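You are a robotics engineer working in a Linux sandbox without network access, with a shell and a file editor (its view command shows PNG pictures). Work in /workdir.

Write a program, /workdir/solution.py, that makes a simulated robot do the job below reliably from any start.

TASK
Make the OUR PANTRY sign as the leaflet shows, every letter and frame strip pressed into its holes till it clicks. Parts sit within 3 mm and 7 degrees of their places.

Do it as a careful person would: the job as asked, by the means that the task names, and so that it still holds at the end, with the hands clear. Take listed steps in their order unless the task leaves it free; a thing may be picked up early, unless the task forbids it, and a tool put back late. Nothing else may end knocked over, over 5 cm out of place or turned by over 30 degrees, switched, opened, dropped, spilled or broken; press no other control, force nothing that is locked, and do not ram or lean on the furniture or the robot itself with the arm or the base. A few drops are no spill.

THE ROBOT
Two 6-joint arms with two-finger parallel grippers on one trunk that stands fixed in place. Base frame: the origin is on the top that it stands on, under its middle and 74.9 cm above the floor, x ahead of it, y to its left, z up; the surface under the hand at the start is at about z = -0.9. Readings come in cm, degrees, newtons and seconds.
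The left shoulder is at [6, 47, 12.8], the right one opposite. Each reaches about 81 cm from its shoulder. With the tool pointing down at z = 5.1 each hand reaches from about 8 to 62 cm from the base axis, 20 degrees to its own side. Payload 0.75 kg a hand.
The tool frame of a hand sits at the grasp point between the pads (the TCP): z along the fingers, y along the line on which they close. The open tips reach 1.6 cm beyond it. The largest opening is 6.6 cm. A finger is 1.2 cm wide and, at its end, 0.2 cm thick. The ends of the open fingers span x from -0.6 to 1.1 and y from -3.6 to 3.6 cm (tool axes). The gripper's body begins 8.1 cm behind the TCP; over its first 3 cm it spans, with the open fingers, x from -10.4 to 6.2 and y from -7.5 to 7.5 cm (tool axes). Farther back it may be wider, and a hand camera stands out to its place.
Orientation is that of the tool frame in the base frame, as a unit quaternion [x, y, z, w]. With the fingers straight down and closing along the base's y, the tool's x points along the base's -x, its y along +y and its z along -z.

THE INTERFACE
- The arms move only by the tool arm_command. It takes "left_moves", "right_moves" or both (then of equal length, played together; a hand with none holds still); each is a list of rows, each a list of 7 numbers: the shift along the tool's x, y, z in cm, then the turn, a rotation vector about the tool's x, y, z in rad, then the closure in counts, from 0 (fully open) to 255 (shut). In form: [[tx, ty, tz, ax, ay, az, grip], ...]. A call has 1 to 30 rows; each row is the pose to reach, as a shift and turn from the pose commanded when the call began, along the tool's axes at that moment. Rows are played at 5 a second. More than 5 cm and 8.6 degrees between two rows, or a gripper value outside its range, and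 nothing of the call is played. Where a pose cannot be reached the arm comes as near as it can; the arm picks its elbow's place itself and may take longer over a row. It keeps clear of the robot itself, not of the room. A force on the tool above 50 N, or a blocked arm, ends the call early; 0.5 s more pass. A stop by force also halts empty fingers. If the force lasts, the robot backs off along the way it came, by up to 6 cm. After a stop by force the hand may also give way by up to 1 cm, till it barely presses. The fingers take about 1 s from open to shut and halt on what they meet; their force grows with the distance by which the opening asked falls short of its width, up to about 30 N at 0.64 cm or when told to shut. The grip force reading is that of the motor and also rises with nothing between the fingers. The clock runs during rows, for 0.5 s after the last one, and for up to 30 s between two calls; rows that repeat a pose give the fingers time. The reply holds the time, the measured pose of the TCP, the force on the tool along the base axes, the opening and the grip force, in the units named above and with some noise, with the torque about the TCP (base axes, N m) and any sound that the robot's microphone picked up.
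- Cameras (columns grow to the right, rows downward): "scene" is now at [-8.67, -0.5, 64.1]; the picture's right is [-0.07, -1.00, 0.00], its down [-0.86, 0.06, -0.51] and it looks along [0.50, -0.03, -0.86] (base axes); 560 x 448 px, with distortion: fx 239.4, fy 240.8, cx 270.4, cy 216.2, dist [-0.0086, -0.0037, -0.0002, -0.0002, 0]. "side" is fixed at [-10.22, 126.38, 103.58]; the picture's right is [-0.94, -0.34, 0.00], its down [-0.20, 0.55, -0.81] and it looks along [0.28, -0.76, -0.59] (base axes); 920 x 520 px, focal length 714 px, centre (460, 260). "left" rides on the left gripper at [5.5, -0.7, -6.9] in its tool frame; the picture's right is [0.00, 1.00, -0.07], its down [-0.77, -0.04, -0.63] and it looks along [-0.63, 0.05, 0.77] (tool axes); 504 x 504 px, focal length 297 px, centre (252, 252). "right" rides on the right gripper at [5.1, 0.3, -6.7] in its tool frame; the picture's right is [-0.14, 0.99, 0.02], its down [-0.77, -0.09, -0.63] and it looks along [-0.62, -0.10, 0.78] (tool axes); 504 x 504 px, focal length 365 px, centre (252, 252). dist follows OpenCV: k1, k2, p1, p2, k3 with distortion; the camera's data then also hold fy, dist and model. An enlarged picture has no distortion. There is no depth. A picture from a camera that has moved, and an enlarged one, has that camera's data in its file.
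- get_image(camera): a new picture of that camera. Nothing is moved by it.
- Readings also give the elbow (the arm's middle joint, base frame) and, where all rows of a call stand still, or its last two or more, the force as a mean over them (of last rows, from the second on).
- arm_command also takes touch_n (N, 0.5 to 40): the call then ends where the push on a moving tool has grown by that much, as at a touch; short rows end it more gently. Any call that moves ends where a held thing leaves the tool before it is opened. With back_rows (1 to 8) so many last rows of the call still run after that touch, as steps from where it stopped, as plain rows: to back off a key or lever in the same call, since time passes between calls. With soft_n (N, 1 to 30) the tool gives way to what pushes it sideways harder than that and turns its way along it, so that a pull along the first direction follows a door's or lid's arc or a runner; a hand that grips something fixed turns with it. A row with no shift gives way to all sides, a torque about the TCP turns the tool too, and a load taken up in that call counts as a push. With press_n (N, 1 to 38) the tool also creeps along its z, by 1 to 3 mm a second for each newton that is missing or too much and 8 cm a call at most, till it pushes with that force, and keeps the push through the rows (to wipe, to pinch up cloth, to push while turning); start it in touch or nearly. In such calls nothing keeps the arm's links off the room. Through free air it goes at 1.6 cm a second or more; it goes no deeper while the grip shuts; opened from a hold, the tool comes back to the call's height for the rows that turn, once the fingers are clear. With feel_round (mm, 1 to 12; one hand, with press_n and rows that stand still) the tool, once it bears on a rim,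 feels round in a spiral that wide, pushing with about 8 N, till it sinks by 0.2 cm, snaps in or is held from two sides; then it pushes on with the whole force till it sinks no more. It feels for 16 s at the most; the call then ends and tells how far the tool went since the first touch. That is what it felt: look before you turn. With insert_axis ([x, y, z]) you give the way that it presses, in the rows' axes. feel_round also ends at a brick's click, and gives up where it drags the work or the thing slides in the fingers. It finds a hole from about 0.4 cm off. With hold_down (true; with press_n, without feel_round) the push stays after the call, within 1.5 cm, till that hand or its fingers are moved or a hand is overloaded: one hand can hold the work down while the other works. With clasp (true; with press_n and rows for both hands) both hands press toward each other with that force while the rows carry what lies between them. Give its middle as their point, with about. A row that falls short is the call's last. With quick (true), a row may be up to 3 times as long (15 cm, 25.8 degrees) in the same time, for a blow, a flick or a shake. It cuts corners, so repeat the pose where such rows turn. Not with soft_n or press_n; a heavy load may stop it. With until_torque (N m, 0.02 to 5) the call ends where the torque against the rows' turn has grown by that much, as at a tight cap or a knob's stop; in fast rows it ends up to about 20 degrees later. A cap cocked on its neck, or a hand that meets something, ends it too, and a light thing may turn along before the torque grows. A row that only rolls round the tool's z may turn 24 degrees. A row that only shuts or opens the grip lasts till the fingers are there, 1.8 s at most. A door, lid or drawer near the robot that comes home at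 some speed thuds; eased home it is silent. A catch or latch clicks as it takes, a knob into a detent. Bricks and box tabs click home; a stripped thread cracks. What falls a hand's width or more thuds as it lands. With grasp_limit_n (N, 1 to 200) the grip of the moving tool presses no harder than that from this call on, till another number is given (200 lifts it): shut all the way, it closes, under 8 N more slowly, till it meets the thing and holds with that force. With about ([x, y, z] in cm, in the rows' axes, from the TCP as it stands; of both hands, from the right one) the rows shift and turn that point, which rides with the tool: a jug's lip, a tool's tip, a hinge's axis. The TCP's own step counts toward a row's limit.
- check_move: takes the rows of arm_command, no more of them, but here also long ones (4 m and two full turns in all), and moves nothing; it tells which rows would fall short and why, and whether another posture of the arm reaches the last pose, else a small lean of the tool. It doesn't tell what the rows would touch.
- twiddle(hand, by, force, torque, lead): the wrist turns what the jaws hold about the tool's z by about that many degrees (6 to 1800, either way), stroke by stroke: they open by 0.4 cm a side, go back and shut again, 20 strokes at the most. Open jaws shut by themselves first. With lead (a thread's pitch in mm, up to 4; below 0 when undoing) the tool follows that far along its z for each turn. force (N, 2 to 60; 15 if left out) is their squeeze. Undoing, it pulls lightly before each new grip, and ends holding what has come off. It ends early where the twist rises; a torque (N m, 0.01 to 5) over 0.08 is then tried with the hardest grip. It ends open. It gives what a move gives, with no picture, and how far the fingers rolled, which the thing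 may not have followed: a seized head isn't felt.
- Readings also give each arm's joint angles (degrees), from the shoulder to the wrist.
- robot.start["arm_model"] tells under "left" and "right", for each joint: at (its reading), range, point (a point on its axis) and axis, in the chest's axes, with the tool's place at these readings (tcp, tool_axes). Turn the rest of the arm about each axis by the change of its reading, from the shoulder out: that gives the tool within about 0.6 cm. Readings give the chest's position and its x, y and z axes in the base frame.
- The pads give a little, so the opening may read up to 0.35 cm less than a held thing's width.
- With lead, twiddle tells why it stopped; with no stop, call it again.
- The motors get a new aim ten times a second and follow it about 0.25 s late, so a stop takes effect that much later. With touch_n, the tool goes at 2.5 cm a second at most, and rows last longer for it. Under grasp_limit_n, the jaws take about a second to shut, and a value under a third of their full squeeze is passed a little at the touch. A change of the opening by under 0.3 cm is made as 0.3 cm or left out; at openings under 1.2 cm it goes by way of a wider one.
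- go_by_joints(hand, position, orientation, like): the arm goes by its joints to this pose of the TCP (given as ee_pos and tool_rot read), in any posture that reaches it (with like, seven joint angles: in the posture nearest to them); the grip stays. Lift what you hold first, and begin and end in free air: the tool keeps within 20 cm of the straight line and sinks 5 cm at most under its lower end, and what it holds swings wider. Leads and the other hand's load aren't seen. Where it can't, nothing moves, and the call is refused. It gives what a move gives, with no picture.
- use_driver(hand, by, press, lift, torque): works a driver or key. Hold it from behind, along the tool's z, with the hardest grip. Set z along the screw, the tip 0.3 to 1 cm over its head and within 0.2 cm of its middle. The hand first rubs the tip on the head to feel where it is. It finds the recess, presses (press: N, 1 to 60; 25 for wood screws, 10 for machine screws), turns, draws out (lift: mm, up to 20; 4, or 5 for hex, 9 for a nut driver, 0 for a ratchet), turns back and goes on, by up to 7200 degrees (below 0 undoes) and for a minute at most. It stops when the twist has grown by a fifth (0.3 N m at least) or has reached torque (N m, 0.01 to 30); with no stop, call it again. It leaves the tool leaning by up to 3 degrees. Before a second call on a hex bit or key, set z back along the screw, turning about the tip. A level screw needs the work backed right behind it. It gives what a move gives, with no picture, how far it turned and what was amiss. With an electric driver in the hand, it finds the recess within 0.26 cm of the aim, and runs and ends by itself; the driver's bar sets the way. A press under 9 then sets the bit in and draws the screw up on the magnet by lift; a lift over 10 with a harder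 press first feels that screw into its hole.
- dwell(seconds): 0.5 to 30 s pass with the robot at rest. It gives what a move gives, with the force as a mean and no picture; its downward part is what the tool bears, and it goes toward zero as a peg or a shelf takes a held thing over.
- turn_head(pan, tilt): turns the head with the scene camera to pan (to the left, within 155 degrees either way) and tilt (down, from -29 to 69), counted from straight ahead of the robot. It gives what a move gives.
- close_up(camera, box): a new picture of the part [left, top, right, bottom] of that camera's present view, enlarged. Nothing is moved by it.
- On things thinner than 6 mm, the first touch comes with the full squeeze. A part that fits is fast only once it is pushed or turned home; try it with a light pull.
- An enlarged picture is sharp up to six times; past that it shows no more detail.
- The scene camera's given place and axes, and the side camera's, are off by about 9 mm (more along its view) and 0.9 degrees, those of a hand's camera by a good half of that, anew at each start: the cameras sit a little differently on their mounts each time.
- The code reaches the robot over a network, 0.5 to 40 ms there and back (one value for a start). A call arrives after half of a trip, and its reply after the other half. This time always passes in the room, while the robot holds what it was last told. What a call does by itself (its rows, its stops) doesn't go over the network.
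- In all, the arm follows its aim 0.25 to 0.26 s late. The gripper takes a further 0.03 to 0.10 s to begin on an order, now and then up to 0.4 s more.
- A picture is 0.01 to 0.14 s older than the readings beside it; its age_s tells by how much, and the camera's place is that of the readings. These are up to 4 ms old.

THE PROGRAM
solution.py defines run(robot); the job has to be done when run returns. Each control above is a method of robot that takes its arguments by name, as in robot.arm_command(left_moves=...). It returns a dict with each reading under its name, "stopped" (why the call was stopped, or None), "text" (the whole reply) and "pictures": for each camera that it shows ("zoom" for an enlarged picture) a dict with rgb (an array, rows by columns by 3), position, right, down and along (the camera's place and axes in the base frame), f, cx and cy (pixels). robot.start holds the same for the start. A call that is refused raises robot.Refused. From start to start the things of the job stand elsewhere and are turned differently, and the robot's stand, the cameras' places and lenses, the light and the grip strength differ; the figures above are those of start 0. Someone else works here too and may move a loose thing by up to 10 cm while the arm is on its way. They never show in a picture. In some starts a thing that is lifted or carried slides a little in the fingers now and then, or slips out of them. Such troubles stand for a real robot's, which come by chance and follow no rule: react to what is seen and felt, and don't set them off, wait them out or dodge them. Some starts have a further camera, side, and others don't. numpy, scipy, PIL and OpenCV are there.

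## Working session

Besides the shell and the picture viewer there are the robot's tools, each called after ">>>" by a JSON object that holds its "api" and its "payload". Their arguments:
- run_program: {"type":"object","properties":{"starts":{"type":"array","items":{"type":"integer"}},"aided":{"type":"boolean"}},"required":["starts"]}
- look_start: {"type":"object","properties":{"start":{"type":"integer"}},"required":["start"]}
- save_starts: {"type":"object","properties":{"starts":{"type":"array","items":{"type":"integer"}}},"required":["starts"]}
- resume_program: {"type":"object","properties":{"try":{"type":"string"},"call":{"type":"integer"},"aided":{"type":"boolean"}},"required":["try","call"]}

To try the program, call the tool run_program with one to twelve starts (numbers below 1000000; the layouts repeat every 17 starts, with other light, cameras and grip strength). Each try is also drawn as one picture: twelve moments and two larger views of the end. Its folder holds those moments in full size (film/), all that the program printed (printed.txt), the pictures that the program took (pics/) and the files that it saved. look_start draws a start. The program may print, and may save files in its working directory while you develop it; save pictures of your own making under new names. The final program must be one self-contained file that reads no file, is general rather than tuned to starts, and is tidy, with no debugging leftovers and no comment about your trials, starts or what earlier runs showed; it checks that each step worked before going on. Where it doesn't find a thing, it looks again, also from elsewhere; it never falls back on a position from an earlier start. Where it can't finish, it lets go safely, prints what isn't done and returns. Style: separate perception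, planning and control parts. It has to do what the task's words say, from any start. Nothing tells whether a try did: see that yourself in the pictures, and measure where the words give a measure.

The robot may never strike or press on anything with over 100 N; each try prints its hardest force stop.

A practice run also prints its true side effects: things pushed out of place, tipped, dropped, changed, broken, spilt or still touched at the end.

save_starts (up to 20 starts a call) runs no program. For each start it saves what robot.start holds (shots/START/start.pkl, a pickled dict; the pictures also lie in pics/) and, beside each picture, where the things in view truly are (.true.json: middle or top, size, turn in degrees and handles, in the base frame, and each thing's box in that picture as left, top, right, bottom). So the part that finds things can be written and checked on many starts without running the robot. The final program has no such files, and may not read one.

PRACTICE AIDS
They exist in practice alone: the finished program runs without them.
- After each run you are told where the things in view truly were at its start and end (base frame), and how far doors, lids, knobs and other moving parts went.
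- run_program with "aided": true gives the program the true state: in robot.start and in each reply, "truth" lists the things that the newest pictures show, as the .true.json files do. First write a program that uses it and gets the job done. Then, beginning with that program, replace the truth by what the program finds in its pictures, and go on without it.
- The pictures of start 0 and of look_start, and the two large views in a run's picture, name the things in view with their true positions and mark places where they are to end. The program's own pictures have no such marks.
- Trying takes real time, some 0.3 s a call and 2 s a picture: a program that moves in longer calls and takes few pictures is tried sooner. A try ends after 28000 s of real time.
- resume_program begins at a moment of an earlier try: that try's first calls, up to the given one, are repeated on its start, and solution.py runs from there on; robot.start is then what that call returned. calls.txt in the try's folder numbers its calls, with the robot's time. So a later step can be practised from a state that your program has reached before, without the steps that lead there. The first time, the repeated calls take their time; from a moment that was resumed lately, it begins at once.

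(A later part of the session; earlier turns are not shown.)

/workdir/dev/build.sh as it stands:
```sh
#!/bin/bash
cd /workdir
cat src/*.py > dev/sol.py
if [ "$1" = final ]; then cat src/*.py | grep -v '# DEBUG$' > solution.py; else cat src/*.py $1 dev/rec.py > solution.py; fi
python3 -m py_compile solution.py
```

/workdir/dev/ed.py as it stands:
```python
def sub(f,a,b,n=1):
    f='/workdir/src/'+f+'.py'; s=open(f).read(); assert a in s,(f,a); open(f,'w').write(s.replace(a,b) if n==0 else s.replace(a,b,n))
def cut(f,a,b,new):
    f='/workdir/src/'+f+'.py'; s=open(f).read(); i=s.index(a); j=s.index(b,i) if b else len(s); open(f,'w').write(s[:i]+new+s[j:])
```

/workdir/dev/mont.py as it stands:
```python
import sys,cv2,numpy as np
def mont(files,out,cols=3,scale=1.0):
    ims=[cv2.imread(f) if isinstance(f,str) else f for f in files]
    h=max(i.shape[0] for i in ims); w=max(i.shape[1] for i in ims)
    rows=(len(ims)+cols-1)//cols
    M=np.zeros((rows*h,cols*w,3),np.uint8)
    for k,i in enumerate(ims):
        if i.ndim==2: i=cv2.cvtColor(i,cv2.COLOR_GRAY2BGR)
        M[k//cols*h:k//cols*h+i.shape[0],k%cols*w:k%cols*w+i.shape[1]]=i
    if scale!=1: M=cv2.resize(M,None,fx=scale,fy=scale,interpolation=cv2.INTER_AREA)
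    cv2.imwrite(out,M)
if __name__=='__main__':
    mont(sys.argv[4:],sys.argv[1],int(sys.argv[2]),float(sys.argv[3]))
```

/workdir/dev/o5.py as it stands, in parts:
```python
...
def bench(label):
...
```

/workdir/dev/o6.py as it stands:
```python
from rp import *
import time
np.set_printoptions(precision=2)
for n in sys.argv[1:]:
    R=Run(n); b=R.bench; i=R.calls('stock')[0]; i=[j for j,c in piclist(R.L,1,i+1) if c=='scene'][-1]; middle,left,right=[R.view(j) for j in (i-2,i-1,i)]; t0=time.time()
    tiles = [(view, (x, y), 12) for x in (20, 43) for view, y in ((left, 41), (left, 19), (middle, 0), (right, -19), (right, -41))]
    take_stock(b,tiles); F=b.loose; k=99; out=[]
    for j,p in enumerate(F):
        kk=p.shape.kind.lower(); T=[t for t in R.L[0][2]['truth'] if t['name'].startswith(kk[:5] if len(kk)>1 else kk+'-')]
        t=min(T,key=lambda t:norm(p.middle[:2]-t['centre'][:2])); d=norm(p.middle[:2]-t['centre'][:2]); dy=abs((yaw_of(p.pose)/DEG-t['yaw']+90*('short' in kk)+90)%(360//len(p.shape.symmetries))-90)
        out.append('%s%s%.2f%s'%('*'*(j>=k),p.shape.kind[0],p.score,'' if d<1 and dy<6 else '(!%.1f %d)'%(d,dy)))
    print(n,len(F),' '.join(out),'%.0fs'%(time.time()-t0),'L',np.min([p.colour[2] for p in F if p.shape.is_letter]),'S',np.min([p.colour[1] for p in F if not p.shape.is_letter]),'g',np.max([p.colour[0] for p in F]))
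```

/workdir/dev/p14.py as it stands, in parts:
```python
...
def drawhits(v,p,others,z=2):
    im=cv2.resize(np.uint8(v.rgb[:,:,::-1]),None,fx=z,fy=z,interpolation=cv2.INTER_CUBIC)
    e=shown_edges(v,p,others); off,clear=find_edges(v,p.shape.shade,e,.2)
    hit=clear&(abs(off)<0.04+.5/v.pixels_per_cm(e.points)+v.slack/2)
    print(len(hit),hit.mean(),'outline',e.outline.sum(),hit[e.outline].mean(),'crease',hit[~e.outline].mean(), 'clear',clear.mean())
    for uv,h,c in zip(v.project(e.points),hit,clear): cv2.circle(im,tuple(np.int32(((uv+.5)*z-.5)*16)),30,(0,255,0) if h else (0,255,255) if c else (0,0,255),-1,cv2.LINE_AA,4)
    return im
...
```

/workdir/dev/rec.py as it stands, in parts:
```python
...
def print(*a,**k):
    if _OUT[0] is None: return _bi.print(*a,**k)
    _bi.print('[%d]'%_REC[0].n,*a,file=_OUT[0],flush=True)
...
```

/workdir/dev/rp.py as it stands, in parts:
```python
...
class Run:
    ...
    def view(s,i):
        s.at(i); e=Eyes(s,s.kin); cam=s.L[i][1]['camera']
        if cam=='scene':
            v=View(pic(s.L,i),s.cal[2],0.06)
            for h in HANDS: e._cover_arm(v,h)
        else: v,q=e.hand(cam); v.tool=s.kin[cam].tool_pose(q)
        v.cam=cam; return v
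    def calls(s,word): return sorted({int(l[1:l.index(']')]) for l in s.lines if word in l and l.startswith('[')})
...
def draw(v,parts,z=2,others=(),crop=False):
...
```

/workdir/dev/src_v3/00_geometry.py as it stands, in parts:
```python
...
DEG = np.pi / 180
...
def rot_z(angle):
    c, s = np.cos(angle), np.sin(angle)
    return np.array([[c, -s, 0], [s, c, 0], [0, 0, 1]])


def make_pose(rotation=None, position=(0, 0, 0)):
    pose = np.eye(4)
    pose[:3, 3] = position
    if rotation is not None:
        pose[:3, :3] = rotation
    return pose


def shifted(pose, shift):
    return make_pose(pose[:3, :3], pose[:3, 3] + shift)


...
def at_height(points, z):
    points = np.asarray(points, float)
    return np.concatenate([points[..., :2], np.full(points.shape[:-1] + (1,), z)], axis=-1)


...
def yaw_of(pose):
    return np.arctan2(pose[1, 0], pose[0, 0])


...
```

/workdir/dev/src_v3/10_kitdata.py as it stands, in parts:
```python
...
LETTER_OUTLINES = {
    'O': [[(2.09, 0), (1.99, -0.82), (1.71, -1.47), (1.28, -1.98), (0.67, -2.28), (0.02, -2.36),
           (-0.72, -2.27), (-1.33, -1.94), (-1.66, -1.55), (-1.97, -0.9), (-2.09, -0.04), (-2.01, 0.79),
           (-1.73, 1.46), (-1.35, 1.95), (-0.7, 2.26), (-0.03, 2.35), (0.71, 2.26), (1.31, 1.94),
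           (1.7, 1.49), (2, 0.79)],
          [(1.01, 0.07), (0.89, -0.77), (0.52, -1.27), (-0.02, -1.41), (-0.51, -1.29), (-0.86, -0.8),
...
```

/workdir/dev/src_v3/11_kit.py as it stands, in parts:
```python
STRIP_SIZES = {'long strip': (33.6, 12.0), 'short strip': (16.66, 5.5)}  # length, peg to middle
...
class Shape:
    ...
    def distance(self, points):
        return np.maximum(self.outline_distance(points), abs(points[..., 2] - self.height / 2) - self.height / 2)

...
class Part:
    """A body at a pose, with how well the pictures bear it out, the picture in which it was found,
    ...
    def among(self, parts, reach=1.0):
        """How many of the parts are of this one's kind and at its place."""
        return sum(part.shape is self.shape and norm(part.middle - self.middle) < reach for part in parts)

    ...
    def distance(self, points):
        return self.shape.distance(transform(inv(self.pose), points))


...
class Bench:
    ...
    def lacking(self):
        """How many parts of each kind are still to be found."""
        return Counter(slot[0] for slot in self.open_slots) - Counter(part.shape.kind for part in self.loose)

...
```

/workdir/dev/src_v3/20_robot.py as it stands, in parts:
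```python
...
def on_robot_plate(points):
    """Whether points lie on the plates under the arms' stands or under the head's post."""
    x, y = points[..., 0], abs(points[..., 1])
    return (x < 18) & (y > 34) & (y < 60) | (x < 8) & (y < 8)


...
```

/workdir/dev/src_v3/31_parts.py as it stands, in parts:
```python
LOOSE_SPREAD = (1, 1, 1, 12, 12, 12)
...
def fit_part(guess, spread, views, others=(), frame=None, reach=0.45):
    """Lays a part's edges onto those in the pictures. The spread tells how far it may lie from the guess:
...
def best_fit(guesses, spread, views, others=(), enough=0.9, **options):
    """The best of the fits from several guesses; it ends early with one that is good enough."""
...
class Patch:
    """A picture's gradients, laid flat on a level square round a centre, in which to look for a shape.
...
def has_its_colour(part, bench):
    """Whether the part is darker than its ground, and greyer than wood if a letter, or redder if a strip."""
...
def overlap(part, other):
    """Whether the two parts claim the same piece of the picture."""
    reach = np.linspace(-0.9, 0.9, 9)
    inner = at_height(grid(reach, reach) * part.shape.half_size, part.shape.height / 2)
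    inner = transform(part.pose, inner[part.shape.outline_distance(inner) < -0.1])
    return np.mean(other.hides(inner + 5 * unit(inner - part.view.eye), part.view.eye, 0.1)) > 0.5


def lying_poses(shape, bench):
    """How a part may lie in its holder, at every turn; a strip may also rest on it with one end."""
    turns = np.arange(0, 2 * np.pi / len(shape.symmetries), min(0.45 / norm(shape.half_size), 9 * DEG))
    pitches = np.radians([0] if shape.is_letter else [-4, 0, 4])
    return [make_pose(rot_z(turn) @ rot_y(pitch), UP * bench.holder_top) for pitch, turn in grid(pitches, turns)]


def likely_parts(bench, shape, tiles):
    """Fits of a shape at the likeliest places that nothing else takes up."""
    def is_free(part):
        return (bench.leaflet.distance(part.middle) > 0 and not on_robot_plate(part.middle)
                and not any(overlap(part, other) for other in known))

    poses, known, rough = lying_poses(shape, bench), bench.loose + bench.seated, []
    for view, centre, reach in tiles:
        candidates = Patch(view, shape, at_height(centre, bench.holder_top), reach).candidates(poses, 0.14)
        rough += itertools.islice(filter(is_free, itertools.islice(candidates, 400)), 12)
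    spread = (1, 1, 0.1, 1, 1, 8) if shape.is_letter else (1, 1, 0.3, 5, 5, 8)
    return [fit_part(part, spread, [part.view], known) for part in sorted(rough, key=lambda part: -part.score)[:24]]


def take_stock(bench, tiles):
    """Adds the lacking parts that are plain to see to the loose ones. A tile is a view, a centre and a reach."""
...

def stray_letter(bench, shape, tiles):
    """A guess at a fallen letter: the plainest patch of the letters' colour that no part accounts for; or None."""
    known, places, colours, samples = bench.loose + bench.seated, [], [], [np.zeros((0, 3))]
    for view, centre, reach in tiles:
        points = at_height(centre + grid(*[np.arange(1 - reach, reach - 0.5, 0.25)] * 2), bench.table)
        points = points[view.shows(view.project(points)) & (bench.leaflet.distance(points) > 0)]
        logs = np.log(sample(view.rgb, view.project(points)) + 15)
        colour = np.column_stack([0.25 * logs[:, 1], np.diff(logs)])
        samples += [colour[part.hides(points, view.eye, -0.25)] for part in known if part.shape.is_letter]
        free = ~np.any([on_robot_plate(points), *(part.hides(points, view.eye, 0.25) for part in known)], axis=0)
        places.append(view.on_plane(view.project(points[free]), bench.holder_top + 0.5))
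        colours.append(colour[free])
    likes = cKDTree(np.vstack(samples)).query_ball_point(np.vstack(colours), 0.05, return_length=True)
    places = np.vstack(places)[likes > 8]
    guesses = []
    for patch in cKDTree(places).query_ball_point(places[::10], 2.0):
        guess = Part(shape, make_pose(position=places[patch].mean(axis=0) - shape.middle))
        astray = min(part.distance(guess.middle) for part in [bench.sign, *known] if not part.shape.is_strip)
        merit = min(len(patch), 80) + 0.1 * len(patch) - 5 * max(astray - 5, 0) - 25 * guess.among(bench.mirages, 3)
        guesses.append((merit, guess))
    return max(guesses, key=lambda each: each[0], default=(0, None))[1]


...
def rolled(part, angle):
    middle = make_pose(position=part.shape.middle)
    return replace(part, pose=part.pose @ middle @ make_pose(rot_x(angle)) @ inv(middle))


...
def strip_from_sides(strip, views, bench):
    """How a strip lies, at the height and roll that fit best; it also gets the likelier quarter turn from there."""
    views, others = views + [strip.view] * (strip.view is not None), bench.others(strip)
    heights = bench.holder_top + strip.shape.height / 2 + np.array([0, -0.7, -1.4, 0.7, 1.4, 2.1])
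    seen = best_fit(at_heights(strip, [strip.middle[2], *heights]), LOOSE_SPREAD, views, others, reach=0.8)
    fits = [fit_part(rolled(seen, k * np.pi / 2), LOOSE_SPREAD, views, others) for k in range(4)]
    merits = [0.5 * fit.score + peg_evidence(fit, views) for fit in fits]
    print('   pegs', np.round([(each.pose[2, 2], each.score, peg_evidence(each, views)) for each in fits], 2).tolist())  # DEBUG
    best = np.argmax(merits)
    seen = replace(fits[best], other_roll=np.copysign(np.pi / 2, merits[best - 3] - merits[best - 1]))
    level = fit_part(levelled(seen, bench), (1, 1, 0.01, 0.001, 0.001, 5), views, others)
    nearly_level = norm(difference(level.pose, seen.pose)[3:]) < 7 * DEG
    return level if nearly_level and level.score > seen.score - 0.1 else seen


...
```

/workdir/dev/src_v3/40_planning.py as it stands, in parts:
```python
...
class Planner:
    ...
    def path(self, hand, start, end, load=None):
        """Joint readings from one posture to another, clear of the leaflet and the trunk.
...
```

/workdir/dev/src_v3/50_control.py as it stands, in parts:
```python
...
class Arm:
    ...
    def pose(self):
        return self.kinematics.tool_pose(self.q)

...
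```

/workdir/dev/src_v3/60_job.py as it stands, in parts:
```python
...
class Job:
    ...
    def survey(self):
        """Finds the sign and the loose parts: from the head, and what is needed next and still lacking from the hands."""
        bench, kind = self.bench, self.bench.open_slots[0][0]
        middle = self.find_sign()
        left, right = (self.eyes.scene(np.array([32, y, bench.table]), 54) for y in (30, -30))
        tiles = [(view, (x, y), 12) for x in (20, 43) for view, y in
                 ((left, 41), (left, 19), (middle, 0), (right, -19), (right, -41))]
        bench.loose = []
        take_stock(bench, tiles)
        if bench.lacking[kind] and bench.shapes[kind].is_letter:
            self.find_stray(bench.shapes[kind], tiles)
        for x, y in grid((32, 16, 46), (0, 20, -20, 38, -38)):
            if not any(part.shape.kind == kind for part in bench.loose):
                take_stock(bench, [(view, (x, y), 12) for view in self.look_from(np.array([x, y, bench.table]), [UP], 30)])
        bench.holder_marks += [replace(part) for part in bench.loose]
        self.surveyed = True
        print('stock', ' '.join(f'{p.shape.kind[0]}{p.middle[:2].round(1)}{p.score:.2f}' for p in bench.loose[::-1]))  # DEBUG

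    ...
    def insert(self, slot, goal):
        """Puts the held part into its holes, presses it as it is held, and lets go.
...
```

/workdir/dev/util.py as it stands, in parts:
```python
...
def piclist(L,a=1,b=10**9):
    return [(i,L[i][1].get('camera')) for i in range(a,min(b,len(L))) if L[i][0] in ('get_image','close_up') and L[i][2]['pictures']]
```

```bash
cd /workdir && dev/build.sh && cat > dev/o11.py <<'EOF'
from rp import *
import time
np.set_printoptions(precision=2,suppress=True)
n=sys.argv[1]
R=Run(n); b=R.bench; i=R.calls('stock')[0]; i=[j for j,c in piclist(R.L,1,i+1) if c=='scene'][-1]; middle,left,right=[R.view(j) for j in (i-2,i-1,i)]; t0=time.time()
tiles = [(view, (x, y), 12) for x in (20, 43) for view, y in ((left, 41), (left, 19), (middle, 0), (right, -19), (right, -41))]
import cProfile,pstats
pr=cProfile.Profile(); pr.enable()
take_stock(b,tiles)
pr.disable(); pstats.Stats(pr).sort_stats('cumtime').print_stats(14)
for t in R.L[0][2]['truth']:
    if 'strip' in t['name']: print(t['name'],t['centre'],t['yaw'],t.get('size'))
for p in b.loose:
    if p.shape.is_strip: print(p.shape.kind,p.middle,yaw_of(p.pose)/DEG,p.score,p.colour)
ims=[draw(v,[p for p in b.loose if p.view is v],z=1) for v in (left,right)]
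cv2.imwrite('/workdir/dev/a.jpg',np.hstack(ims))
EOF
cd dev && python3 o11.py 17_47 | cut -c1-160
```

```text
         9858000 function calls (9846878 primitive calls) in 90.371 seconds

   Ordered by: cumulative time
   List reduced from 260 to 14 due to restriction <14>

   ncalls  tottime  percall  cumtime  percall filename:lineno(function)
        1    0.002    0.002   90.385   90.385 /workdir/dev/sol.py:1070(take_stock)
       13    0.027    0.002   90.340    6.949 /workdir/dev/sol.py:1056(likely_parts)
     3049    0.178    0.000   85.236    0.028 /workdir/dev/sol.py:1004(candidates)
    16300    0.205    0.000   77.333    0.005 /workdir/dev/sol.py:996(matches)
    29740    0.806    0.000   70.857    0.002 /workdir/dev/sol.py:985(_matches)
    29740   68.786    0.002   68.786    0.002 {matchTemplate}
      390    7.030    0.018    7.030    0.018 {built-in method scipy.ndimage._nd_image.min_or_max_filter1d}
    18201    0.122    0.000    6.801    0.000 /workdir/dev/sol.py:365(edges_from)
    18201    1.184    0.000    5.653    0.000 /workdir/dev/sol.py:291(edges_from)
    45810    0.779    0.000    2.795    0.000 /workdir/dev/sol.py:312(hides)
      312    0.123    0.000    2.597    0.008 /workdir/dev/sol.py:917(fit_part)


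long frame strip [24.0, -22.7, 1.6] 179.0 [31.9, 1.5, 2.5]
long frame strip [23.9, -30.7, 1.6] 179.0 [31.9, 1.5, 2.5]
short frame strip [23.9, -26.7, 1.6] 89.0 [1.5, 15.8, 2.5]
short frame strip [21.7, -16.0, 0.6] -94.0 [1.5, 15.8, 2.5]
long strip [ 23.98 -30.76   2.07] 179.1895616492311 0.9354838709677419 [0.64 1.06 0.99]
short strip [ 24.3  -26.8    2.04] 178.67265306521793 1.0 [0.46 1.11 0.82]
long strip [ 25.6  -22.86   2.03] 179.02130591099674 0.6839873233614525 [0.74 1.05 0.77]
```

View /workdir/dev/a.jpg

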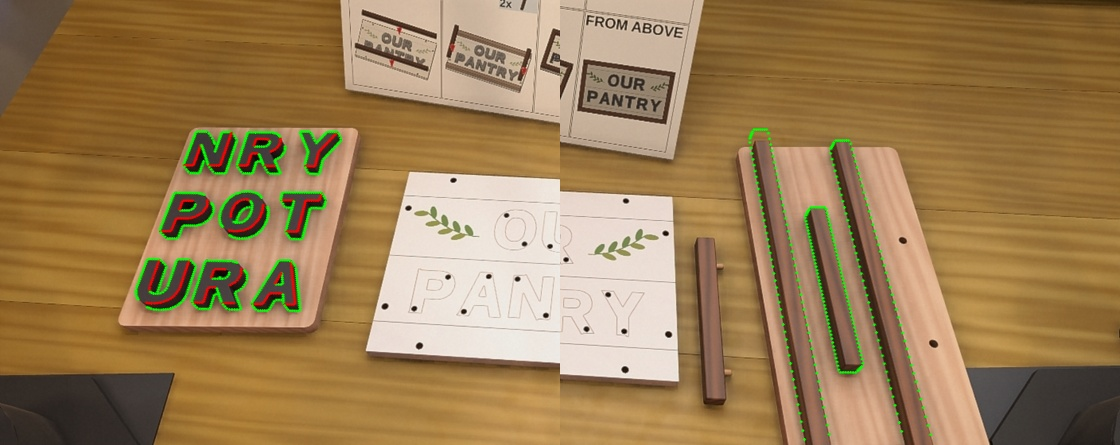

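```bash
cd /workdir && cat > /tmp/e.py <<'EOF'
import sys; sys.path.insert(0,'/workdir/dev')
from ed import *
cut('31_parts','def likely_parts','def stray_letter','''def rough_places(bench, shape, tile):
    """The likeliest places of a shape in a tile, which is a view, a centre and a reach."""
    view, centre, reach = tile
    patch = Patch(view, shape, at_height(centre, bench.holder_top), reach)
    return list(itertools.islice(patch.candidates(lying_poses(shape, bench), 0.14), 400))


def slid(part):
    """The part and, as only its ends tell where a strip lies lengthwise, that strip slid either way."""
    slides = (0, 0.8, -0.8, 1.6, -1.6, 2.4, -2.4) if part.shape.is_strip else (0,)
    return [replace(part, pose=shifted(part.pose, slide * part.pose[:3, 0])) for slide in slides]


def likely_parts(bench, places_by_tile):
    """Fits at the likeliest places that nothing else takes up."""
    def is_free(part):
        return (bench.leaflet.distance(part.middle) > 0 and not on_robot_plate(part.middle)
                and not any(overlap(part, other) for other in known))

    known = bench.loose + bench.seated
    rough = [part for places in places_by_tile for part in itertools.islice(filter(is_free, places), 12)]
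    for part in sorted(rough, key=lambda part: -part.score)[:24]:
        spread = (1, 1, 0.1, 1, 1, 8) if part.shape.is_letter else (1, 1, 0.3, 5, 5, 8)
        yield best_fit(slid(part), spread, [part.view], known)


def take_stock(bench, tiles):
    """Adds the lacking parts that are plain to see to the loose ones."""
    def merit(part):
        """What was there before is likely to be there again. An R also has all the edges of a P."""
        return (part.score + 0.15 * (part.among(bench.holder_marks) > 0) - 0.2 * part.among(bench.mirages)
                - 0.1 * (part.shape.kind == 'P'))

    places = {kind: [rough_places(bench, bench.shapes[kind], tile) for tile in tiles] for kind in bench.lacking}
    for kinds, least in ((['long strip'], 0.8), (STRIP_SIZES, 0.8), (LETTER_OUTLINES, 0.68),
                         (['long strip'], 0.6), (['short strip'], 0.6)):
        candidates = [part for kind in kinds if bench.lacking[kind] for part in likely_parts(bench, places[kind])]
        for part in sorted(candidates, key=merit, reverse=True):
            if (bench.lacking[part.shape.kind] and merit(part) > least and has_its_colour(part, bench)
                    and not any(overlap(part, other) for other in bench.loose + bench.seated)):
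                bench.loose.append(part)


''')
sub('31_parts','''    fits = [fit_part(rolled(seen, k * np.pi / 2), LOOSE_SPREAD, views, others) for k in range(4)]''','''    seen = best_fit(slid(seen), LOOSE_SPREAD, views, others)
    fits = [fit_part(rolled(seen, k * np.pi / 2), LOOSE_SPREAD, views, others) for k in range(4)]''')
sub('60_job','np.array([32, y, bench.table]), 54)','np.array([27, y, bench.table]), 56)')
EOF
cat dev/ed.py; python3 /tmp/e.py && dev/build.sh && cd dev && (python3 o6.py 17_47 17_49 16_23 & python3 o6.py 17_37 17_42 16_33; wait)
```

```text
def sub(f,a,b,n=1):
    f='/workdir/src/'+f+'.py'; s=open(f).read(); assert a in s,(f,a); open(f,'w').write(s.replace(a,b) if n==0 else s.replace(a,b,n))
def cut(f,a,b,new):
    f='/workdir/src/'+f+'.py'; s=open(f).read(); i=s.index(a); j=s.index(b,i) if b else len(s); open(f,'w').write(s[:i]+new+s[j:])
17_37 13 l1.00(!1.0 0) l1.00(!1.2 0) s1.00 s1.00 Y0.98 O0.96 T0.96 U0.94 N0.91 R0.88 A0.88 R0.83 P0.91 45s L 1.18 S 1.12 g 0.51
17_42 13 l1.00 l1.00 s1.00 s0.87(!1.2 0) Y0.98 O0.96 T0.96 U0.94 N0.90 A0.88 R0.87 R0.85 P0.90 46s L 1.39 S 1.13 g 0.55
16_33 13 l1.00 l1.00 s1.00 s1.00 N0.97 U0.95 O0.95 T0.95 R0.89 R0.88 Y0.87 A0.87 P0.91 51s L 1.33 S 1.22 g 0.49
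17_47 12 l0.94 s1.00 Y0.98 U0.96 O0.95 T0.94 N0.88 R0.88 A0.88 R0.87 P0.91 l0.68(!2.2 0) 48s L 1.34 S 1.04 g 0.75
17_49 13 l1.00 l1.00 s1.00 s0.96(!1.4 1) Y0.98 U0.96 T0.95 N0.95 O0.93 R0.88 A0.87 R0.84 P0.91 51s L 1.3 S 1.03 g 0.85
16_23 13 l1.00 s1.00 s1.00 l0.90 N0.97 U0.97 O0.96 Y0.96 A0.95 T0.95 R0.90 R0.89 P0.92 44s L 1.37 S 1.02 g 0.66
```

```bash
cd /workdir && cat src/40_planning.py
```

```text
# ======================================================================================
# Planning
# ======================================================================================

HOVER = 3.6  # a part this far over its seat clears all others with its pegs
HANDOVER_COST, SET_DOWN_COST = 8.0, 6.0
TIPPING_LEAN = 49 * DEG


@dataclass(eq=False)
class Hold:
    """A hand's grip on a part: the tool's pose in the part's frame and the width between the fingers."""
    hand: str
    tool: np.ndarray
    width: float
    cost: float


def grips_of(shape):
    """Middle, closing direction, width and cost of each grip, and the direction from which the fingers come."""
    if shape.is_letter:
        return [(np.array([x, y, 0]) * shape.scale + shape.middle, rot_z(turn * DEG)[:, 0], width * shape.scale,
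                 cost, side * UP) for x, y, turn, width, cost in LETTER_GRIPS[shape.kind] for side in (1, -1)]
    return [(shape.middle + (x, 0, 0), rot_x(k * np.pi / 2)[:, 1], (2 * shape.half_size[1], shape.height)[k % 2],
             abs(x) * 0.6 + x ** 2 * shape.half_size[0] / 120, rot_x(k * np.pi / 2)[:, 2])
            for x in (0, -2, 2, -4, 4) for k in range(4)]


def holds_of(shape):
    """Each grip with either hand, either way round, leaning about the closing direction."""
    holds = []
    for (middle, closing, width, cost, above), way, lean in itertools.product(
            grips_of(shape), (1, -1), np.arange(-45, 46, 15) * DEG):
        rotation = np.column_stack([np.cross(above, way * closing), way * closing, -above]) @ rot_y(lean)
        thickness = shape.height if abs(above[2]) > 0.5 else 2 * shape.half_size[1]
        depth = thickness / 2 - 0.38 - 0.4 * abs(np.sin(lean))
        tool = make_pose(rotation, middle - above * depth) @ make_pose(position=-FINGER_END)
        if shape.distance(transform(tool, finger_points(width + 0.3))).min() > 0.04:
            holds += [Hold(hand, tool, width, cost + (lean / (30 * DEG)) ** 2) for hand in HANDS]
    return holds + (face_holds_of(shape) if shape.is_letter else [])


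def face_holds_of(shape):
    """Holds on face and back, from all round and clear of the pegs, for a letter that stands on its edge."""
    places = at_height(grid(*[np.arange(-2.4, 2.5, 0.15)] * 2), shape.height / 2)
    places, holds = places[shape.outline_distance(places) < -0.3], []
    for turn, way in grid(np.arange(0, 360, 30) * DEG, (1, -1)):
        above, aside, _ = rot_z(turn).T
        depths = (shape.corners @ above).max() - places @ above
        clear = np.all([distance_to_segment(places, peg, peg - 5 * above) > 0.9 + 0.3 * depths for peg in shape.pegs], 0)
        costs = np.where(clear, abs(depths - 1.2) + 0.5 * abs(places @ aside), np.inf)
        tool = make_pose(np.column_stack([-way * aside, way * UP, -above]), places[costs.argmin()])
        holds += [Hold(hand, tool @ make_pose(position=-FINGER_END), shape.height, costs.min()) for hand in HANDS]
    return holds


def finger_points(gap):
    """Points on the lower part of both fingers, in the tool frame."""
    sections = np.array([finger_section(back) for back in (0, 0.5, 1.0, 1.6, 2.4)])
    halfway = (sections + np.roll(sections, 1, axis=1)) / 2
    return np.vstack(on_fingers(np.vstack([*sections, *halfway]), gap))


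@dataclass
class Route:
    """How a part gets to its slot: the hold to begin with, where that takes the part, and the hold after it."""
    cost: float
    hold: Hold
    target: np.ndarray
    action: str  # 'insert', 'hand over', 'set down' or 'tip over'
    next_hold: Hold = None


class Planner:
    def __init__(self, bench, kinematics):
        self.bench, self.kinematics = bench, kinematics
        self.holds = {shape: holds_of(shape) for shape in bench.shapes.values()}
        self._handovers = {}

    # ----- room -----

    def room(self, balls):
        """The least gap between the balls and the leaflet or the robot's trunk."""
        points = balls[:, :3]
        gaps = [distance_to_segment(points, np.array(a), np.array(b)) - radius for a, b, radius in TRUNK]
        return (np.min([*gaps, self.bench.leaflet.distance(points)], axis=0) - balls[:, 3]).min()

    def arm_room(self, hand, q, gap=FULL_GAP):
        """The room round an arm. Heights are known best, so a gap under the hand's body counts double."""
        bench, balls = self.bench, self.kinematics[hand].balls(q, gap)
        body = balls[balls[:, 3] > 1.7]
        gaps = body[:, 2] - bench.table
        if (gaps - body[:, 3]).min() < 5:
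            things = [bench.sign, *bench.loose, *bench.seated]
            gaps = np.min([gaps, *(thing.distance(body[:, :3]) for thing in things)], axis=0)
        return min(self.room(balls), 2 * (gaps - body[:, 3]).min() - 0.8)

    def rise_to_clear(self, part):
        """How far a part has to be lifted before it is carried."""
        return max(self.bench.holder_top - part.shape.peg_length - part.foot, 0) + HOVER

    def finger_play(self, hold, part, others):
        """How far each finger may open beside the part without meeting its neighbours; 0 if it does not fit."""
        near = [other for other in others if other.distance((part.pose @ hold.tool)[:3, 3]) < 6]
        for play in (0.6, 0.45, 0.3, 0.2):
            points = transform(part.pose @ hold.tool, finger_points(hold.width + 2 * play))
            gaps = [other.distance(points).min() for other in [part, self.bench.sign, *near]]
            if min(*gaps, points[:, 2].min() - part.foot) > 0.45 * play:
                return play
        return 0.0

    def posture_cost(self, hand, tool, gap):
        """How awkward it is for a hand to take a pose, and to rise from there."""
        kinematics = self.kinematics[hand]
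        q = kinematics.joints_for(tool)
        outward = at_height(unit(tool[:2, 3] - kinematics.shoulder[:2]) * 0.5, HOVER + 1)
        if q is None or abs(q[5]) > 168 * DEG or kinematics.joints_for(shifted(tool, outward)) is None:
            return np.inf
        room = self.arm_room(hand, q, gap)
        if room < -0.3:
            return np.inf
        return max(2.5 - room, 0) ** 2 + max(55 - q[2] / DEG, 0) / 12 + 0.1 * abs(q[5])

    def hold_cost(self, hold, part, others=None):
        """How awkward the hold is on a part that lies among the others, or is in the air if there are none."""
        tool = part.pose @ hold.tool
        if tool[2, 2] > (-0.5 if others is None else -0.64):
            return np.inf
        cost = self.posture_cost(hold.hand, tool, hold.width + 1)
        play = 0.6 if others is None or np.isinf(cost) else self.finger_play(hold, part, others)
        return cost + 4 * (0.6 - play) if play else np.inf

    def hold_costs(self, shape, pose, others=None):
        return np.array([self.hold_cost(hold, Part(shape, pose), others) for hold in self.holds[shape]])

    # ----- routes -----

    def _handover_stations(self, shape):
        """Poses of a strip in the air, with the cost of each hold that comes from its arm's own side."""
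        holds = self.holds[shape]
        sides = np.array([self.kinematics[hold.hand].side for hold in holds])
        approaches = np.array([hold.tool[:3, 2] for hold in holds])
        for turn, roll in grid(np.arange(0, 360, 90), np.arange(0, 360, 45)) * DEG:
            pose = make_pose(rot_z(turn) @ rot_x(roll), (27, 0, self.bench.table + 7.5)) @ make_pose(position=-shape.middle)
            yield pose, np.where(approaches @ pose[1, :3] * sides < -0.2, self.hold_costs(shape, pose), np.inf)

    def _bare_spots(self, count=4):
        """Spots on the table or the sign with room for a letter, those best within reach of both arms first."""
        bench = self.bench
        spots = at_height(grid(np.arange(12, 46), np.arange(-16, 17)), bench.sign.pose[2, 3])
        beyond_rim, holes = bench.beyond_rim(spots), transform(bench.sign.pose, SIGN_HOLES * bench.scale)
        on_sign = (beyond_rim < -3.3) & (cKDTree(holes).query(spots)[0] > 3.5)
        free = on_sign | (beyond_rim > 4.5)
        for part in bench.loose + bench.seated:
            free &= part.distance(spots) > 4.2
        for mark in bench.holder_marks:
            free &= on_sign | (mark.distance(spots) > 7)
        spots[~on_sign, 2] = bench.table
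        chosen = []
        for spot in sorted(spots[free], key=lambda spot: max(norm(spot - k.shoulder) for k in self.kinematics.values())):
            if all(norm(spot - other) > 6 for other in chosen) and self.room(np.array([[*spot, 0]])) > 11:
                chosen.append(spot)
        return chosen[:count]

    def _set_down_stations(self, shape):
        """Steady poses of a letter, face up on the bare spots, with the cost of each hold."""
        others = self.bench.loose + self.bench.seated
        for spot, rest, turn in itertools.product(self._bare_spots(), shape.rests, range(0, 360, 45)):
            pose = make_pose(rot_z(turn * DEG), spot) @ rest
            yield pose, self.hold_costs(shape, pose, others) + 10 * (1 - rest[2, 2])

    def _tipping_routes(self, part, start):
        """Routes that turn a fallen letter as far toward face up as a hand can, and let it down on a bare spot."""
        spots, others = self._bare_spots(2), self.bench.others(part)
        for hold, cost in zip(self.holds[part.shape], start):
            back = -hold.tool[:3, 2]
            if np.isinf(cost) or back[2] > 0.5:
                continue
            upward = back * np.cos(TIPPING_LEAN) + unit(UP - back * back[2]) * np.sin(TIPPING_LEAN)
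            for spot, turn in itertools.product(spots, range(0, 360, 30)):
                pose = make_pose(rot_z(turn * DEG) @ turn_onto(upward, UP), spot - UP * min(part.shape.corners @ upward))
                total = cost + self.hold_cost(hold, Part(part.shape, pose), others) + SET_DOWN_COST * (3 - 2 * upward[2])
                yield Route(total, hold, pose, 'tip over')

    def _handover_costs(self, shape):
        """For each two holds, the cost of having both on the part at once."""
        holds = self.holds[shape]
        balls = np.array([hand_balls(hold.tool, hold.width + 2) for hold in holds])
        gaps = np.array([ball_gap(each, balls) for each in balls])
        places = np.array([transform(hold.tool, FINGER_END)[0] for hold in holds])
        hands = np.array([hold.hand for hold in holds])
        fits = (gaps > 2.0) & (abs(places[:, None] - places) > 3.5) & (hands[:, None] != hands)
        return np.where(fits, HANDOVER_COST + np.maximum(4 - gaps, 0), np.inf)

    def route(self, part, slot, hold=None):
        """The cheapest way of a part into its slot, with up to two changes of hold; None if there is none.
        A hold is given if the part is in a hand already."""
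        shape, holds = part.shape, self.holds[part.shape]
        others = self.bench.others(part)
        own = np.array([each.cost for each in holds])
        start = self.hold_costs(shape, part.pose, others) if hold is None else np.where(
            [each is hold for each in holds], 0.0, np.inf)
        goals = self.bench.goals(slot)
        finish = np.array([self.hold_costs(shape, goal, others) for goal in goals]) + own
        turning = np.array([norm(difference(goal, part.pose)[3:]) for goal in goals]) * shape.half_size[0] / 20
        direct = start + finish + turning[:, None]
        goal, first = np.unravel_index(direct.argmin(), direct.shape)
        routes = [Route(direct.min(), holds[first], goals[goal], 'insert')]
        if direct.min() > SET_DOWN_COST + 1:
            routes += self._indirect_routes(part, start + own, finish.min(axis=0), own)
        return min((route for route in routes if np.isfinite(route.cost)), key=lambda route: route.cost, default=None)

    def _indirect_routes(self, part, start, remaining, own):
        shape, holds = part.shape, self.holds[part.shape]
        if shape.is_letter:
            action, change = 'set down', np.full((len(holds), len(holds)), SET_DOWN_COST)
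            stations = list(self._set_down_stations(shape))
            yield from self._tipping_routes(part, start)
        else:
            if shape not in self._handovers:
                self._handovers[shape] = self._handover_costs(shape), list(self._handover_stations(shape))
            action, (change, stations) = 'hand over', self._handovers[shape]
        for _ in range(2):
            after_change = remaining
            for pose, costs in stations:
                onward = change + costs + after_change
                total = costs + onward.min(axis=1)
                first = (start + total).argmin()
                yield Route(start[first] + total[first], holds[first], pose, action, holds[onward[first].argmin()])
                remaining = np.minimum(remaining, total + own)

    def choose(self, slot):
        """The loose part for a slot, with its route. Of two like parts it takes one that has fallen on the sign,
        or else the one that suits both slots best."""
        parts = [part for part in self.bench.loose if part.shape.kind == slot[0]]
        twins = [other for other in self.bench.open_slots if other[0] == slot[0] and other != slot]
        options = []
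        for part in parts:
            route = self.route(part, slot)
            later = [self.route(other, twin) for other in parts if other is not part for twin in twins]
            in_the_way = self.bench.beyond_rim(part.middle) < 2
            if route:
                cost = route.cost + sum(each.cost if each else 100 for each in later) - 30 * in_the_way
                options.append((cost, part, route))
        if not options:
            raise Setback(f'no hand can bring a {slot[0]} to its place' if parts else f'no {slot[0]} is in sight')
        return min(options, key=lambda option: option[0])[1:]

    # ----- paths -----

    def path(self, hand, start, end, load=None):
        """Joint readings from one posture to another, clear of the leaflet and the trunk.
        The load is a part with its pose in the tool frame."""
        kinematics = self.kinematics[hand]
        carried = on_fingers(FINGER_END, FULL_GAP) if load is None else transform(load.pose, np.vstack(
            [load.shape.corners * (share, 1, 1) for share in (1, 0.66, 0.33, 0)]))

        def room(q):
            points = transform(kinematics.tool_pose(q), carried)
            return min(self.arm_room(hand, q), self.room(np.column_stack([points, np.zeros(len(points))])))

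        shares = np.linspace(0, 1, 21)
        wanted = np.minimum(np.minimum(room(start) + 6 * shares, room(end) + 6 * shares[::-1]) - 0.2, 2.0)
        bulges = sorted(grid((0, -4, 4, -9, 9), (0, 8 * kinematics.side), (0, 5, 12)), key=norm)
        options = []
        for bulge, timing in itertools.product(bulges, (0, 1, -1)):
            way = self._way(kinematics, start, end, shares, carried, bulge, timing)
            if way is not None:
                options.append((min(room(q) - least for q, least in zip(way, wanted)), way))
                if options[-1][0] >= 0:
                    return way
        spare, way = max(options, key=lambda option: option[0], default=(-np.inf, None))
        if spare < -1.2:
            raise Setback(f'no free path for the {hand} hand')
        return way

    @staticmethod
    def _way(kinematics, start, end, shares, carried, bulge, timing):
        """The tool turns as if the joints moved evenly, while what it carries keeps to a level, bulged line."""
        def anchor(tool):
            points = transform(tool, carried)
            return at_height(points.mean(axis=0), points[:, 2].min())

        first, last = anchor(kinematics.tool_pose(start)), anchor(kinematics.tool_pose(end))
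        way = [start]
        for share in shares[1:-1]:
            even = start + (share + timing * share * (1 - share)) * (end - start)
            tool = kinematics.tool_pose(even)
            shift = first + share * (last - first) + np.sin(np.pi * share) * bulge - anchor(tool)
            reached = (kinematics.joints_for(shifted(tool, shift * (part, part, 1))) for part in (1, 0.7, 0.35, 0))
            way.append(next((q for q in reached if q is not None), None))
            if way[-1] is None or abs(way[-1] - way[-2]).max() > 45 * DEG:
                return None
        return np.array(way + [end])

    # ----- looking and pressing -----

    def viewpoint(self, hand, point, direction, distance):
        """Joints with which the hand's camera sees a point from a direction, clear of its fingers; or None."""
        kinematics, options = self.kinematics[hand], []
        for turn, lean in grid(np.arange(0, 360, 30), (0, 12, 24)) * DEG:
            sight = rot_y(-lean)[:, 2]
            upright = rot_z(turn) @ DOWN
            rotation = turn_onto(upright @ sight, -direction) @ upright
            tool = make_pose(rotation, point + distance * direction - rotation @ kinematics.mount[:3, 3])
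            q = kinematics.joints_for(tool)
            if q is not None and abs(q[5]) < 160 * DEG and self.arm_room(hand, q) > 2.5:
                options.append((3 * rotation[2, 2] + 0.2 * abs(q[5]) - 2 * lean, q))
        return min(options, key=lambda option: option[0], default=(0, None))[1]

    def press(self, part, point, busy_hand):
        """How to press on a point of a seated part with the finger ends, as a hold; None if no hand gets there."""
        options = []
        for turn, lean in grid(np.arange(0, 360, 30), (0, -15, 15, -30, 30, 45)) * DEG:
            tool, opening, cost = press_site(part.shape, rot_z(turn) @ DOWN @ rot_y(lean), point)
            for hand in HANDS:
                options.append(Hold(hand, tool, opening, 2 * cost + (lean / (20 * DEG)) ** 2 + (hand != busy_hand)
                                    + self.posture_cost(hand, part.pose @ tool, opening)))
        return min((hold for hold in options if np.isfinite(hold.cost)), key=lambda hold: hold.cost, default=None)

    def calibration_postures(self, hand, view, count):
        """Widely differing postures in which the hand's camera (the view, in the tool frame) sees most holes."""
        kinematics, sign = self.kinematics[hand], self.bench.sign.pose
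        holes, random, postures = transform(sign, SIGN_HOLES * self.bench.scale), np.random.default_rng(1), []
        for _ in range(2500):
            place = np.array([random.uniform(18, 42), 0, self.bench.table + random.uniform(9, 19)])
            place[1] = random.uniform(*sorted((sign[1, 3] - 10 * kinematics.side, 28 * kinematics.side)))
            aim = sign[:3, 3] + random.normal(0, 5, 3) - place
            tool = make_pose(rot_z(np.arctan2(aim[1], aim[0])) @ DOWN @ rot_y(random.uniform(-22, 22) * DEG)
                             @ rot_x(random.uniform(-18, 18) * DEG), place)
            q = kinematics.joints_for(tool)
            if q is None or q[2] < 38 * DEG or q[4] > 115 * DEG or abs(q[5]) > 160 * DEG:
                continue
            local, steepness = transform(inv(tool), holes), unit(transform(tool, view.eye) - holes)[:, 2]
            plain = 2 * HOLE_RADIUS[0] * steepness * view.pixels_per_cm(local) > 3.0
            if (view.shows(view.project(local), 25) & plain).sum() >= 14 and self.arm_room(hand, q) > 5:
                postures.append(q)
        if len(postures) < count:
            raise Setback(f'the {hand} camera cannot get a view of the sign')
        scaled = np.array(postures) / np.std(postures, axis=0)
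        chosen = [norm(scaled - scaled.mean(axis=0), axis=1).argmin()]
        while len(chosen) < count:
            chosen.append(np.min([norm(scaled - scaled[k], axis=1) for k in chosen], axis=0).argmax())
        return sorted((postures[k] for k in chosen), key=lambda q: q[5])


def press_site(shape, rotation, point):
    """The tool's pose (in the part's frame) and opening at which both finger ends bear on the part's face,
    as evenly as may be round a point, and how far that falls short."""
    ends = finger_section(0)[1:3] * (1, 0, 1) @ rotation.T
    end = ends.mean(axis=0) if abs(rotation[2, 0]) < 0.1 else ends[ends[:, 2].argmin()]
    steps = np.arange(-2, 2.01, 0.1)
    options = grid(steps, steps, np.r_[0, np.arange(1.3, 4, 0.2)])
    middles, half_gaps = at_height(point[:2] + options[:, :2], shape.height), options[:, 2:] / 2 * rotation[:, 1]
    inside = np.min([-shape.outline_distance(middles + side * half_gaps) for side in (-1, 1)], axis=0)
    costs = norm(options[:, :2], axis=1) + 0.05 * options[:, 2] + 8 * np.maximum(0.45 - inside, 0)
    best = costs.argmin()
    return make_pose(rotation, middles[best] - end), options[best, 2], costs[best]
```

```bash
cd /workdir/dev && cat p14.py | head -30; cat > o12.py <<'EOF'
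from rp import *
from p14 import drawhits
np.set_printoptions(precision=2,suppress=True)
R=Run('17_47'); b=R.bench; i=R.calls('stock')[0]; i=[j for j,c in piclist(R.L,1,i+1) if c=='scene'][-1]; middle,left,right=[R.view(j) for j in (i-2,i-1,i)]
tiles=[(right,(20,-19),12)]
take_stock(b,tiles)
for p in b.loose: print(p.shape.kind,p.middle,p.score)
for kind in STRIP_SIZES:
    pl=[rough_places(b,b.shapes[kind],t) for t in tiles]
    if kind[0]=='l': keep=b.loose; b.loose=b.loose[:2]
    for p in likely_parts(b,pl):
        print(kind,p.middle,round(yaw_of(p.pose)/DEG),round(p.score,2),has_its_colour(p,b),p.colour)
    b.loose=keep
p=Part(b.shapes['long strip'],make_pose(rot_z(179*DEG),(24.1,-22.8,b.holder_top)),view=right)
p=fit_part(p,(1,1,.3,5,5,8),[right]); print(p.middle,p.score,has_its_colour(p,b),p.colour)
cv2.imwrite('a.jpg',drawhits(right,p,()))
EOF
python3 o12.py
```

```text
from rp import *
def drawhits(v,p,others,z=2):
    im=cv2.resize(np.uint8(v.rgb[:,:,::-1]),None,fx=z,fy=z,interpolation=cv2.INTER_CUBIC)
    e=shown_edges(v,p,others); off,clear=find_edges(v,p.shape.shade,e,.2)
    hit=clear&(abs(off)<0.04+.5/v.pixels_per_cm(e.points)+v.slack/2)
    print(len(hit),hit.mean(),'outline',e.outline.sum(),hit[e.outline].mean(),'crease',hit[~e.outline].mean(), 'clear',clear.mean())
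    for uv,h,c in zip(v.project(e.points),hit,clear): cv2.circle(im,tuple(np.int32(((uv+.5)*z-.5)*16)),30,(0,255,0) if h else (0,255,255) if c else (0,0,255),-1,cv2.LINE_AA,4)
    return im
if __name__=='__main__':
  ims=[]
  for n,i in (('16_29',347),('16_18',361)):
    R=Run(n); v=R.view(i); b=R.bench
    for s in SLOTS[:9]: b.seat(s)
    print([ (t['name'],t.get('middle'),t.get('turn')) for t in R.truth(i,'long')])
    t=fit_part(b.sign,(1,1,.01,.01,.01,3),[R.view(i+1)],reach=.7)
    sh=b.shapes['long strip']
    e=transform(v.tool,FINGER_END)
    held=Part(sh,make_pose(b.sign.pose[:3,:3],e-UP*.38))
    p=fit_part(t,(.3,.3,.05,.1,.1,1),[v],[held]); print(p.score); ims.append(drawhits(v,p,[held]))
  mont(ims,'dev/a.jpg',2,.8)
long strip [ 23.98 -30.76   2.07] 0.9354838709677419
short strip [ 24.3  -26.8    2.04] 1.0
long strip [ 26.21 -22.93   1.87] 0.6846011131725418
long strip [ 24.28 -22.84   2.  ] 179 0.8 False [0.73 1.01 1.06]
long strip [ 24.75 -22.84   2.04] 178 0.81 False [0.74 1.01 1.07]
long strip [ 24.77 -22.85   2.  ] 178 0.81 False [0.74 1.01 1.07]
long strip [ 24.27 -22.84   2.  ] -1 0.8 False [0.73 1.01 1.07]
long strip [ 24.31 -22.87   1.9 ] 179 0.8 False [0.73 1.01 1.07]
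long strip [ 24.15 -22.81   2.07] 179 0.8 False [0.73 1.01 1.07]
long strip [ 24.7  -22.8    2.14] 178 0.81 False [0.74 1.01 1.08]
long strip [ 24.3  -22.87   1.91] -1 0.8 False [0.73 1.01 1.07]
long strip [ 24.15 -22.81   2.07] -1 0.8 False [0.73 1.01 1.07]
long strip [ 24.4  -22.82   2.05] 179 0.8 False [0.74 1.01 1.07]
long strip [ 24.28 -22.82   2.07] 179 0.8 False [0.73 1.02 1.07]
long strip [ 26.21 -22.93   1.87] -1 0.68 True [0.75 1.04 0.72]
short strip [ 25.57 -13.87   2.73] 175 0.56 False [0.92 0.95 1.  ]
short strip [ 21.48 -15.46   2.01] 175 0.96 False [0.93 1.07 1.29]
short strip [ 25.64 -13.9    2.59] 175 0.54 False [0.91 0.95 1.  ]
short strip [ 22.68 -13.65   2.74] 175 0.47 False [0.83 1.   0.99]
short strip [ 25.8  -13.9    2.69] 176 0.59 False [0.9  0.97 0.97]
short strip [ 21.18 -13.53   2.76] 175 0.5 False [0.85 1.01 0.95]
short strip [ 21.47 -15.46   2.03] 175 0.96 False [0.93 1.07 1.3 ]
short strip [ 21.36 -13.55   2.71] 175 0.5 False [0.84 1.02 0.95]
short strip [ 25.7  -13.89   2.71] 175 0.58 False [0.93 0.95 0.97]
short strip [ 21.5  -15.47   1.97] 175 0.96 False [0.93 1.07 1.29]
short strip [ 21.23 -13.56   2.62] 175 0.49 False [0.85 1.01 0.97]
short strip [ 23.03 -13.67   2.74] 176 0.47 False [0.88 0.99 0.93]
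[ 24.2 -22.8   2.1] 0.7970102281667978 False [0.73 1.01 1.08]
95 0.9263157894736842 outline 95 0.9263157894736842 crease nan clear 0.9263157894736842/workdir/dev/p14.py:6: RuntimeWarning: Mean of empty slice.
  print(len(hit),hit.mean(),'outline',e.outline.sum(),hit[e.outline].mean(),'crease',hit[~e.outline].mean(), 'clear',clear.mean())
numpy/_core/_methods.py:144: RuntimeWarning: invalid value encountered in scalar divide
  ret = ret.dtype.type(ret / rcount)
```

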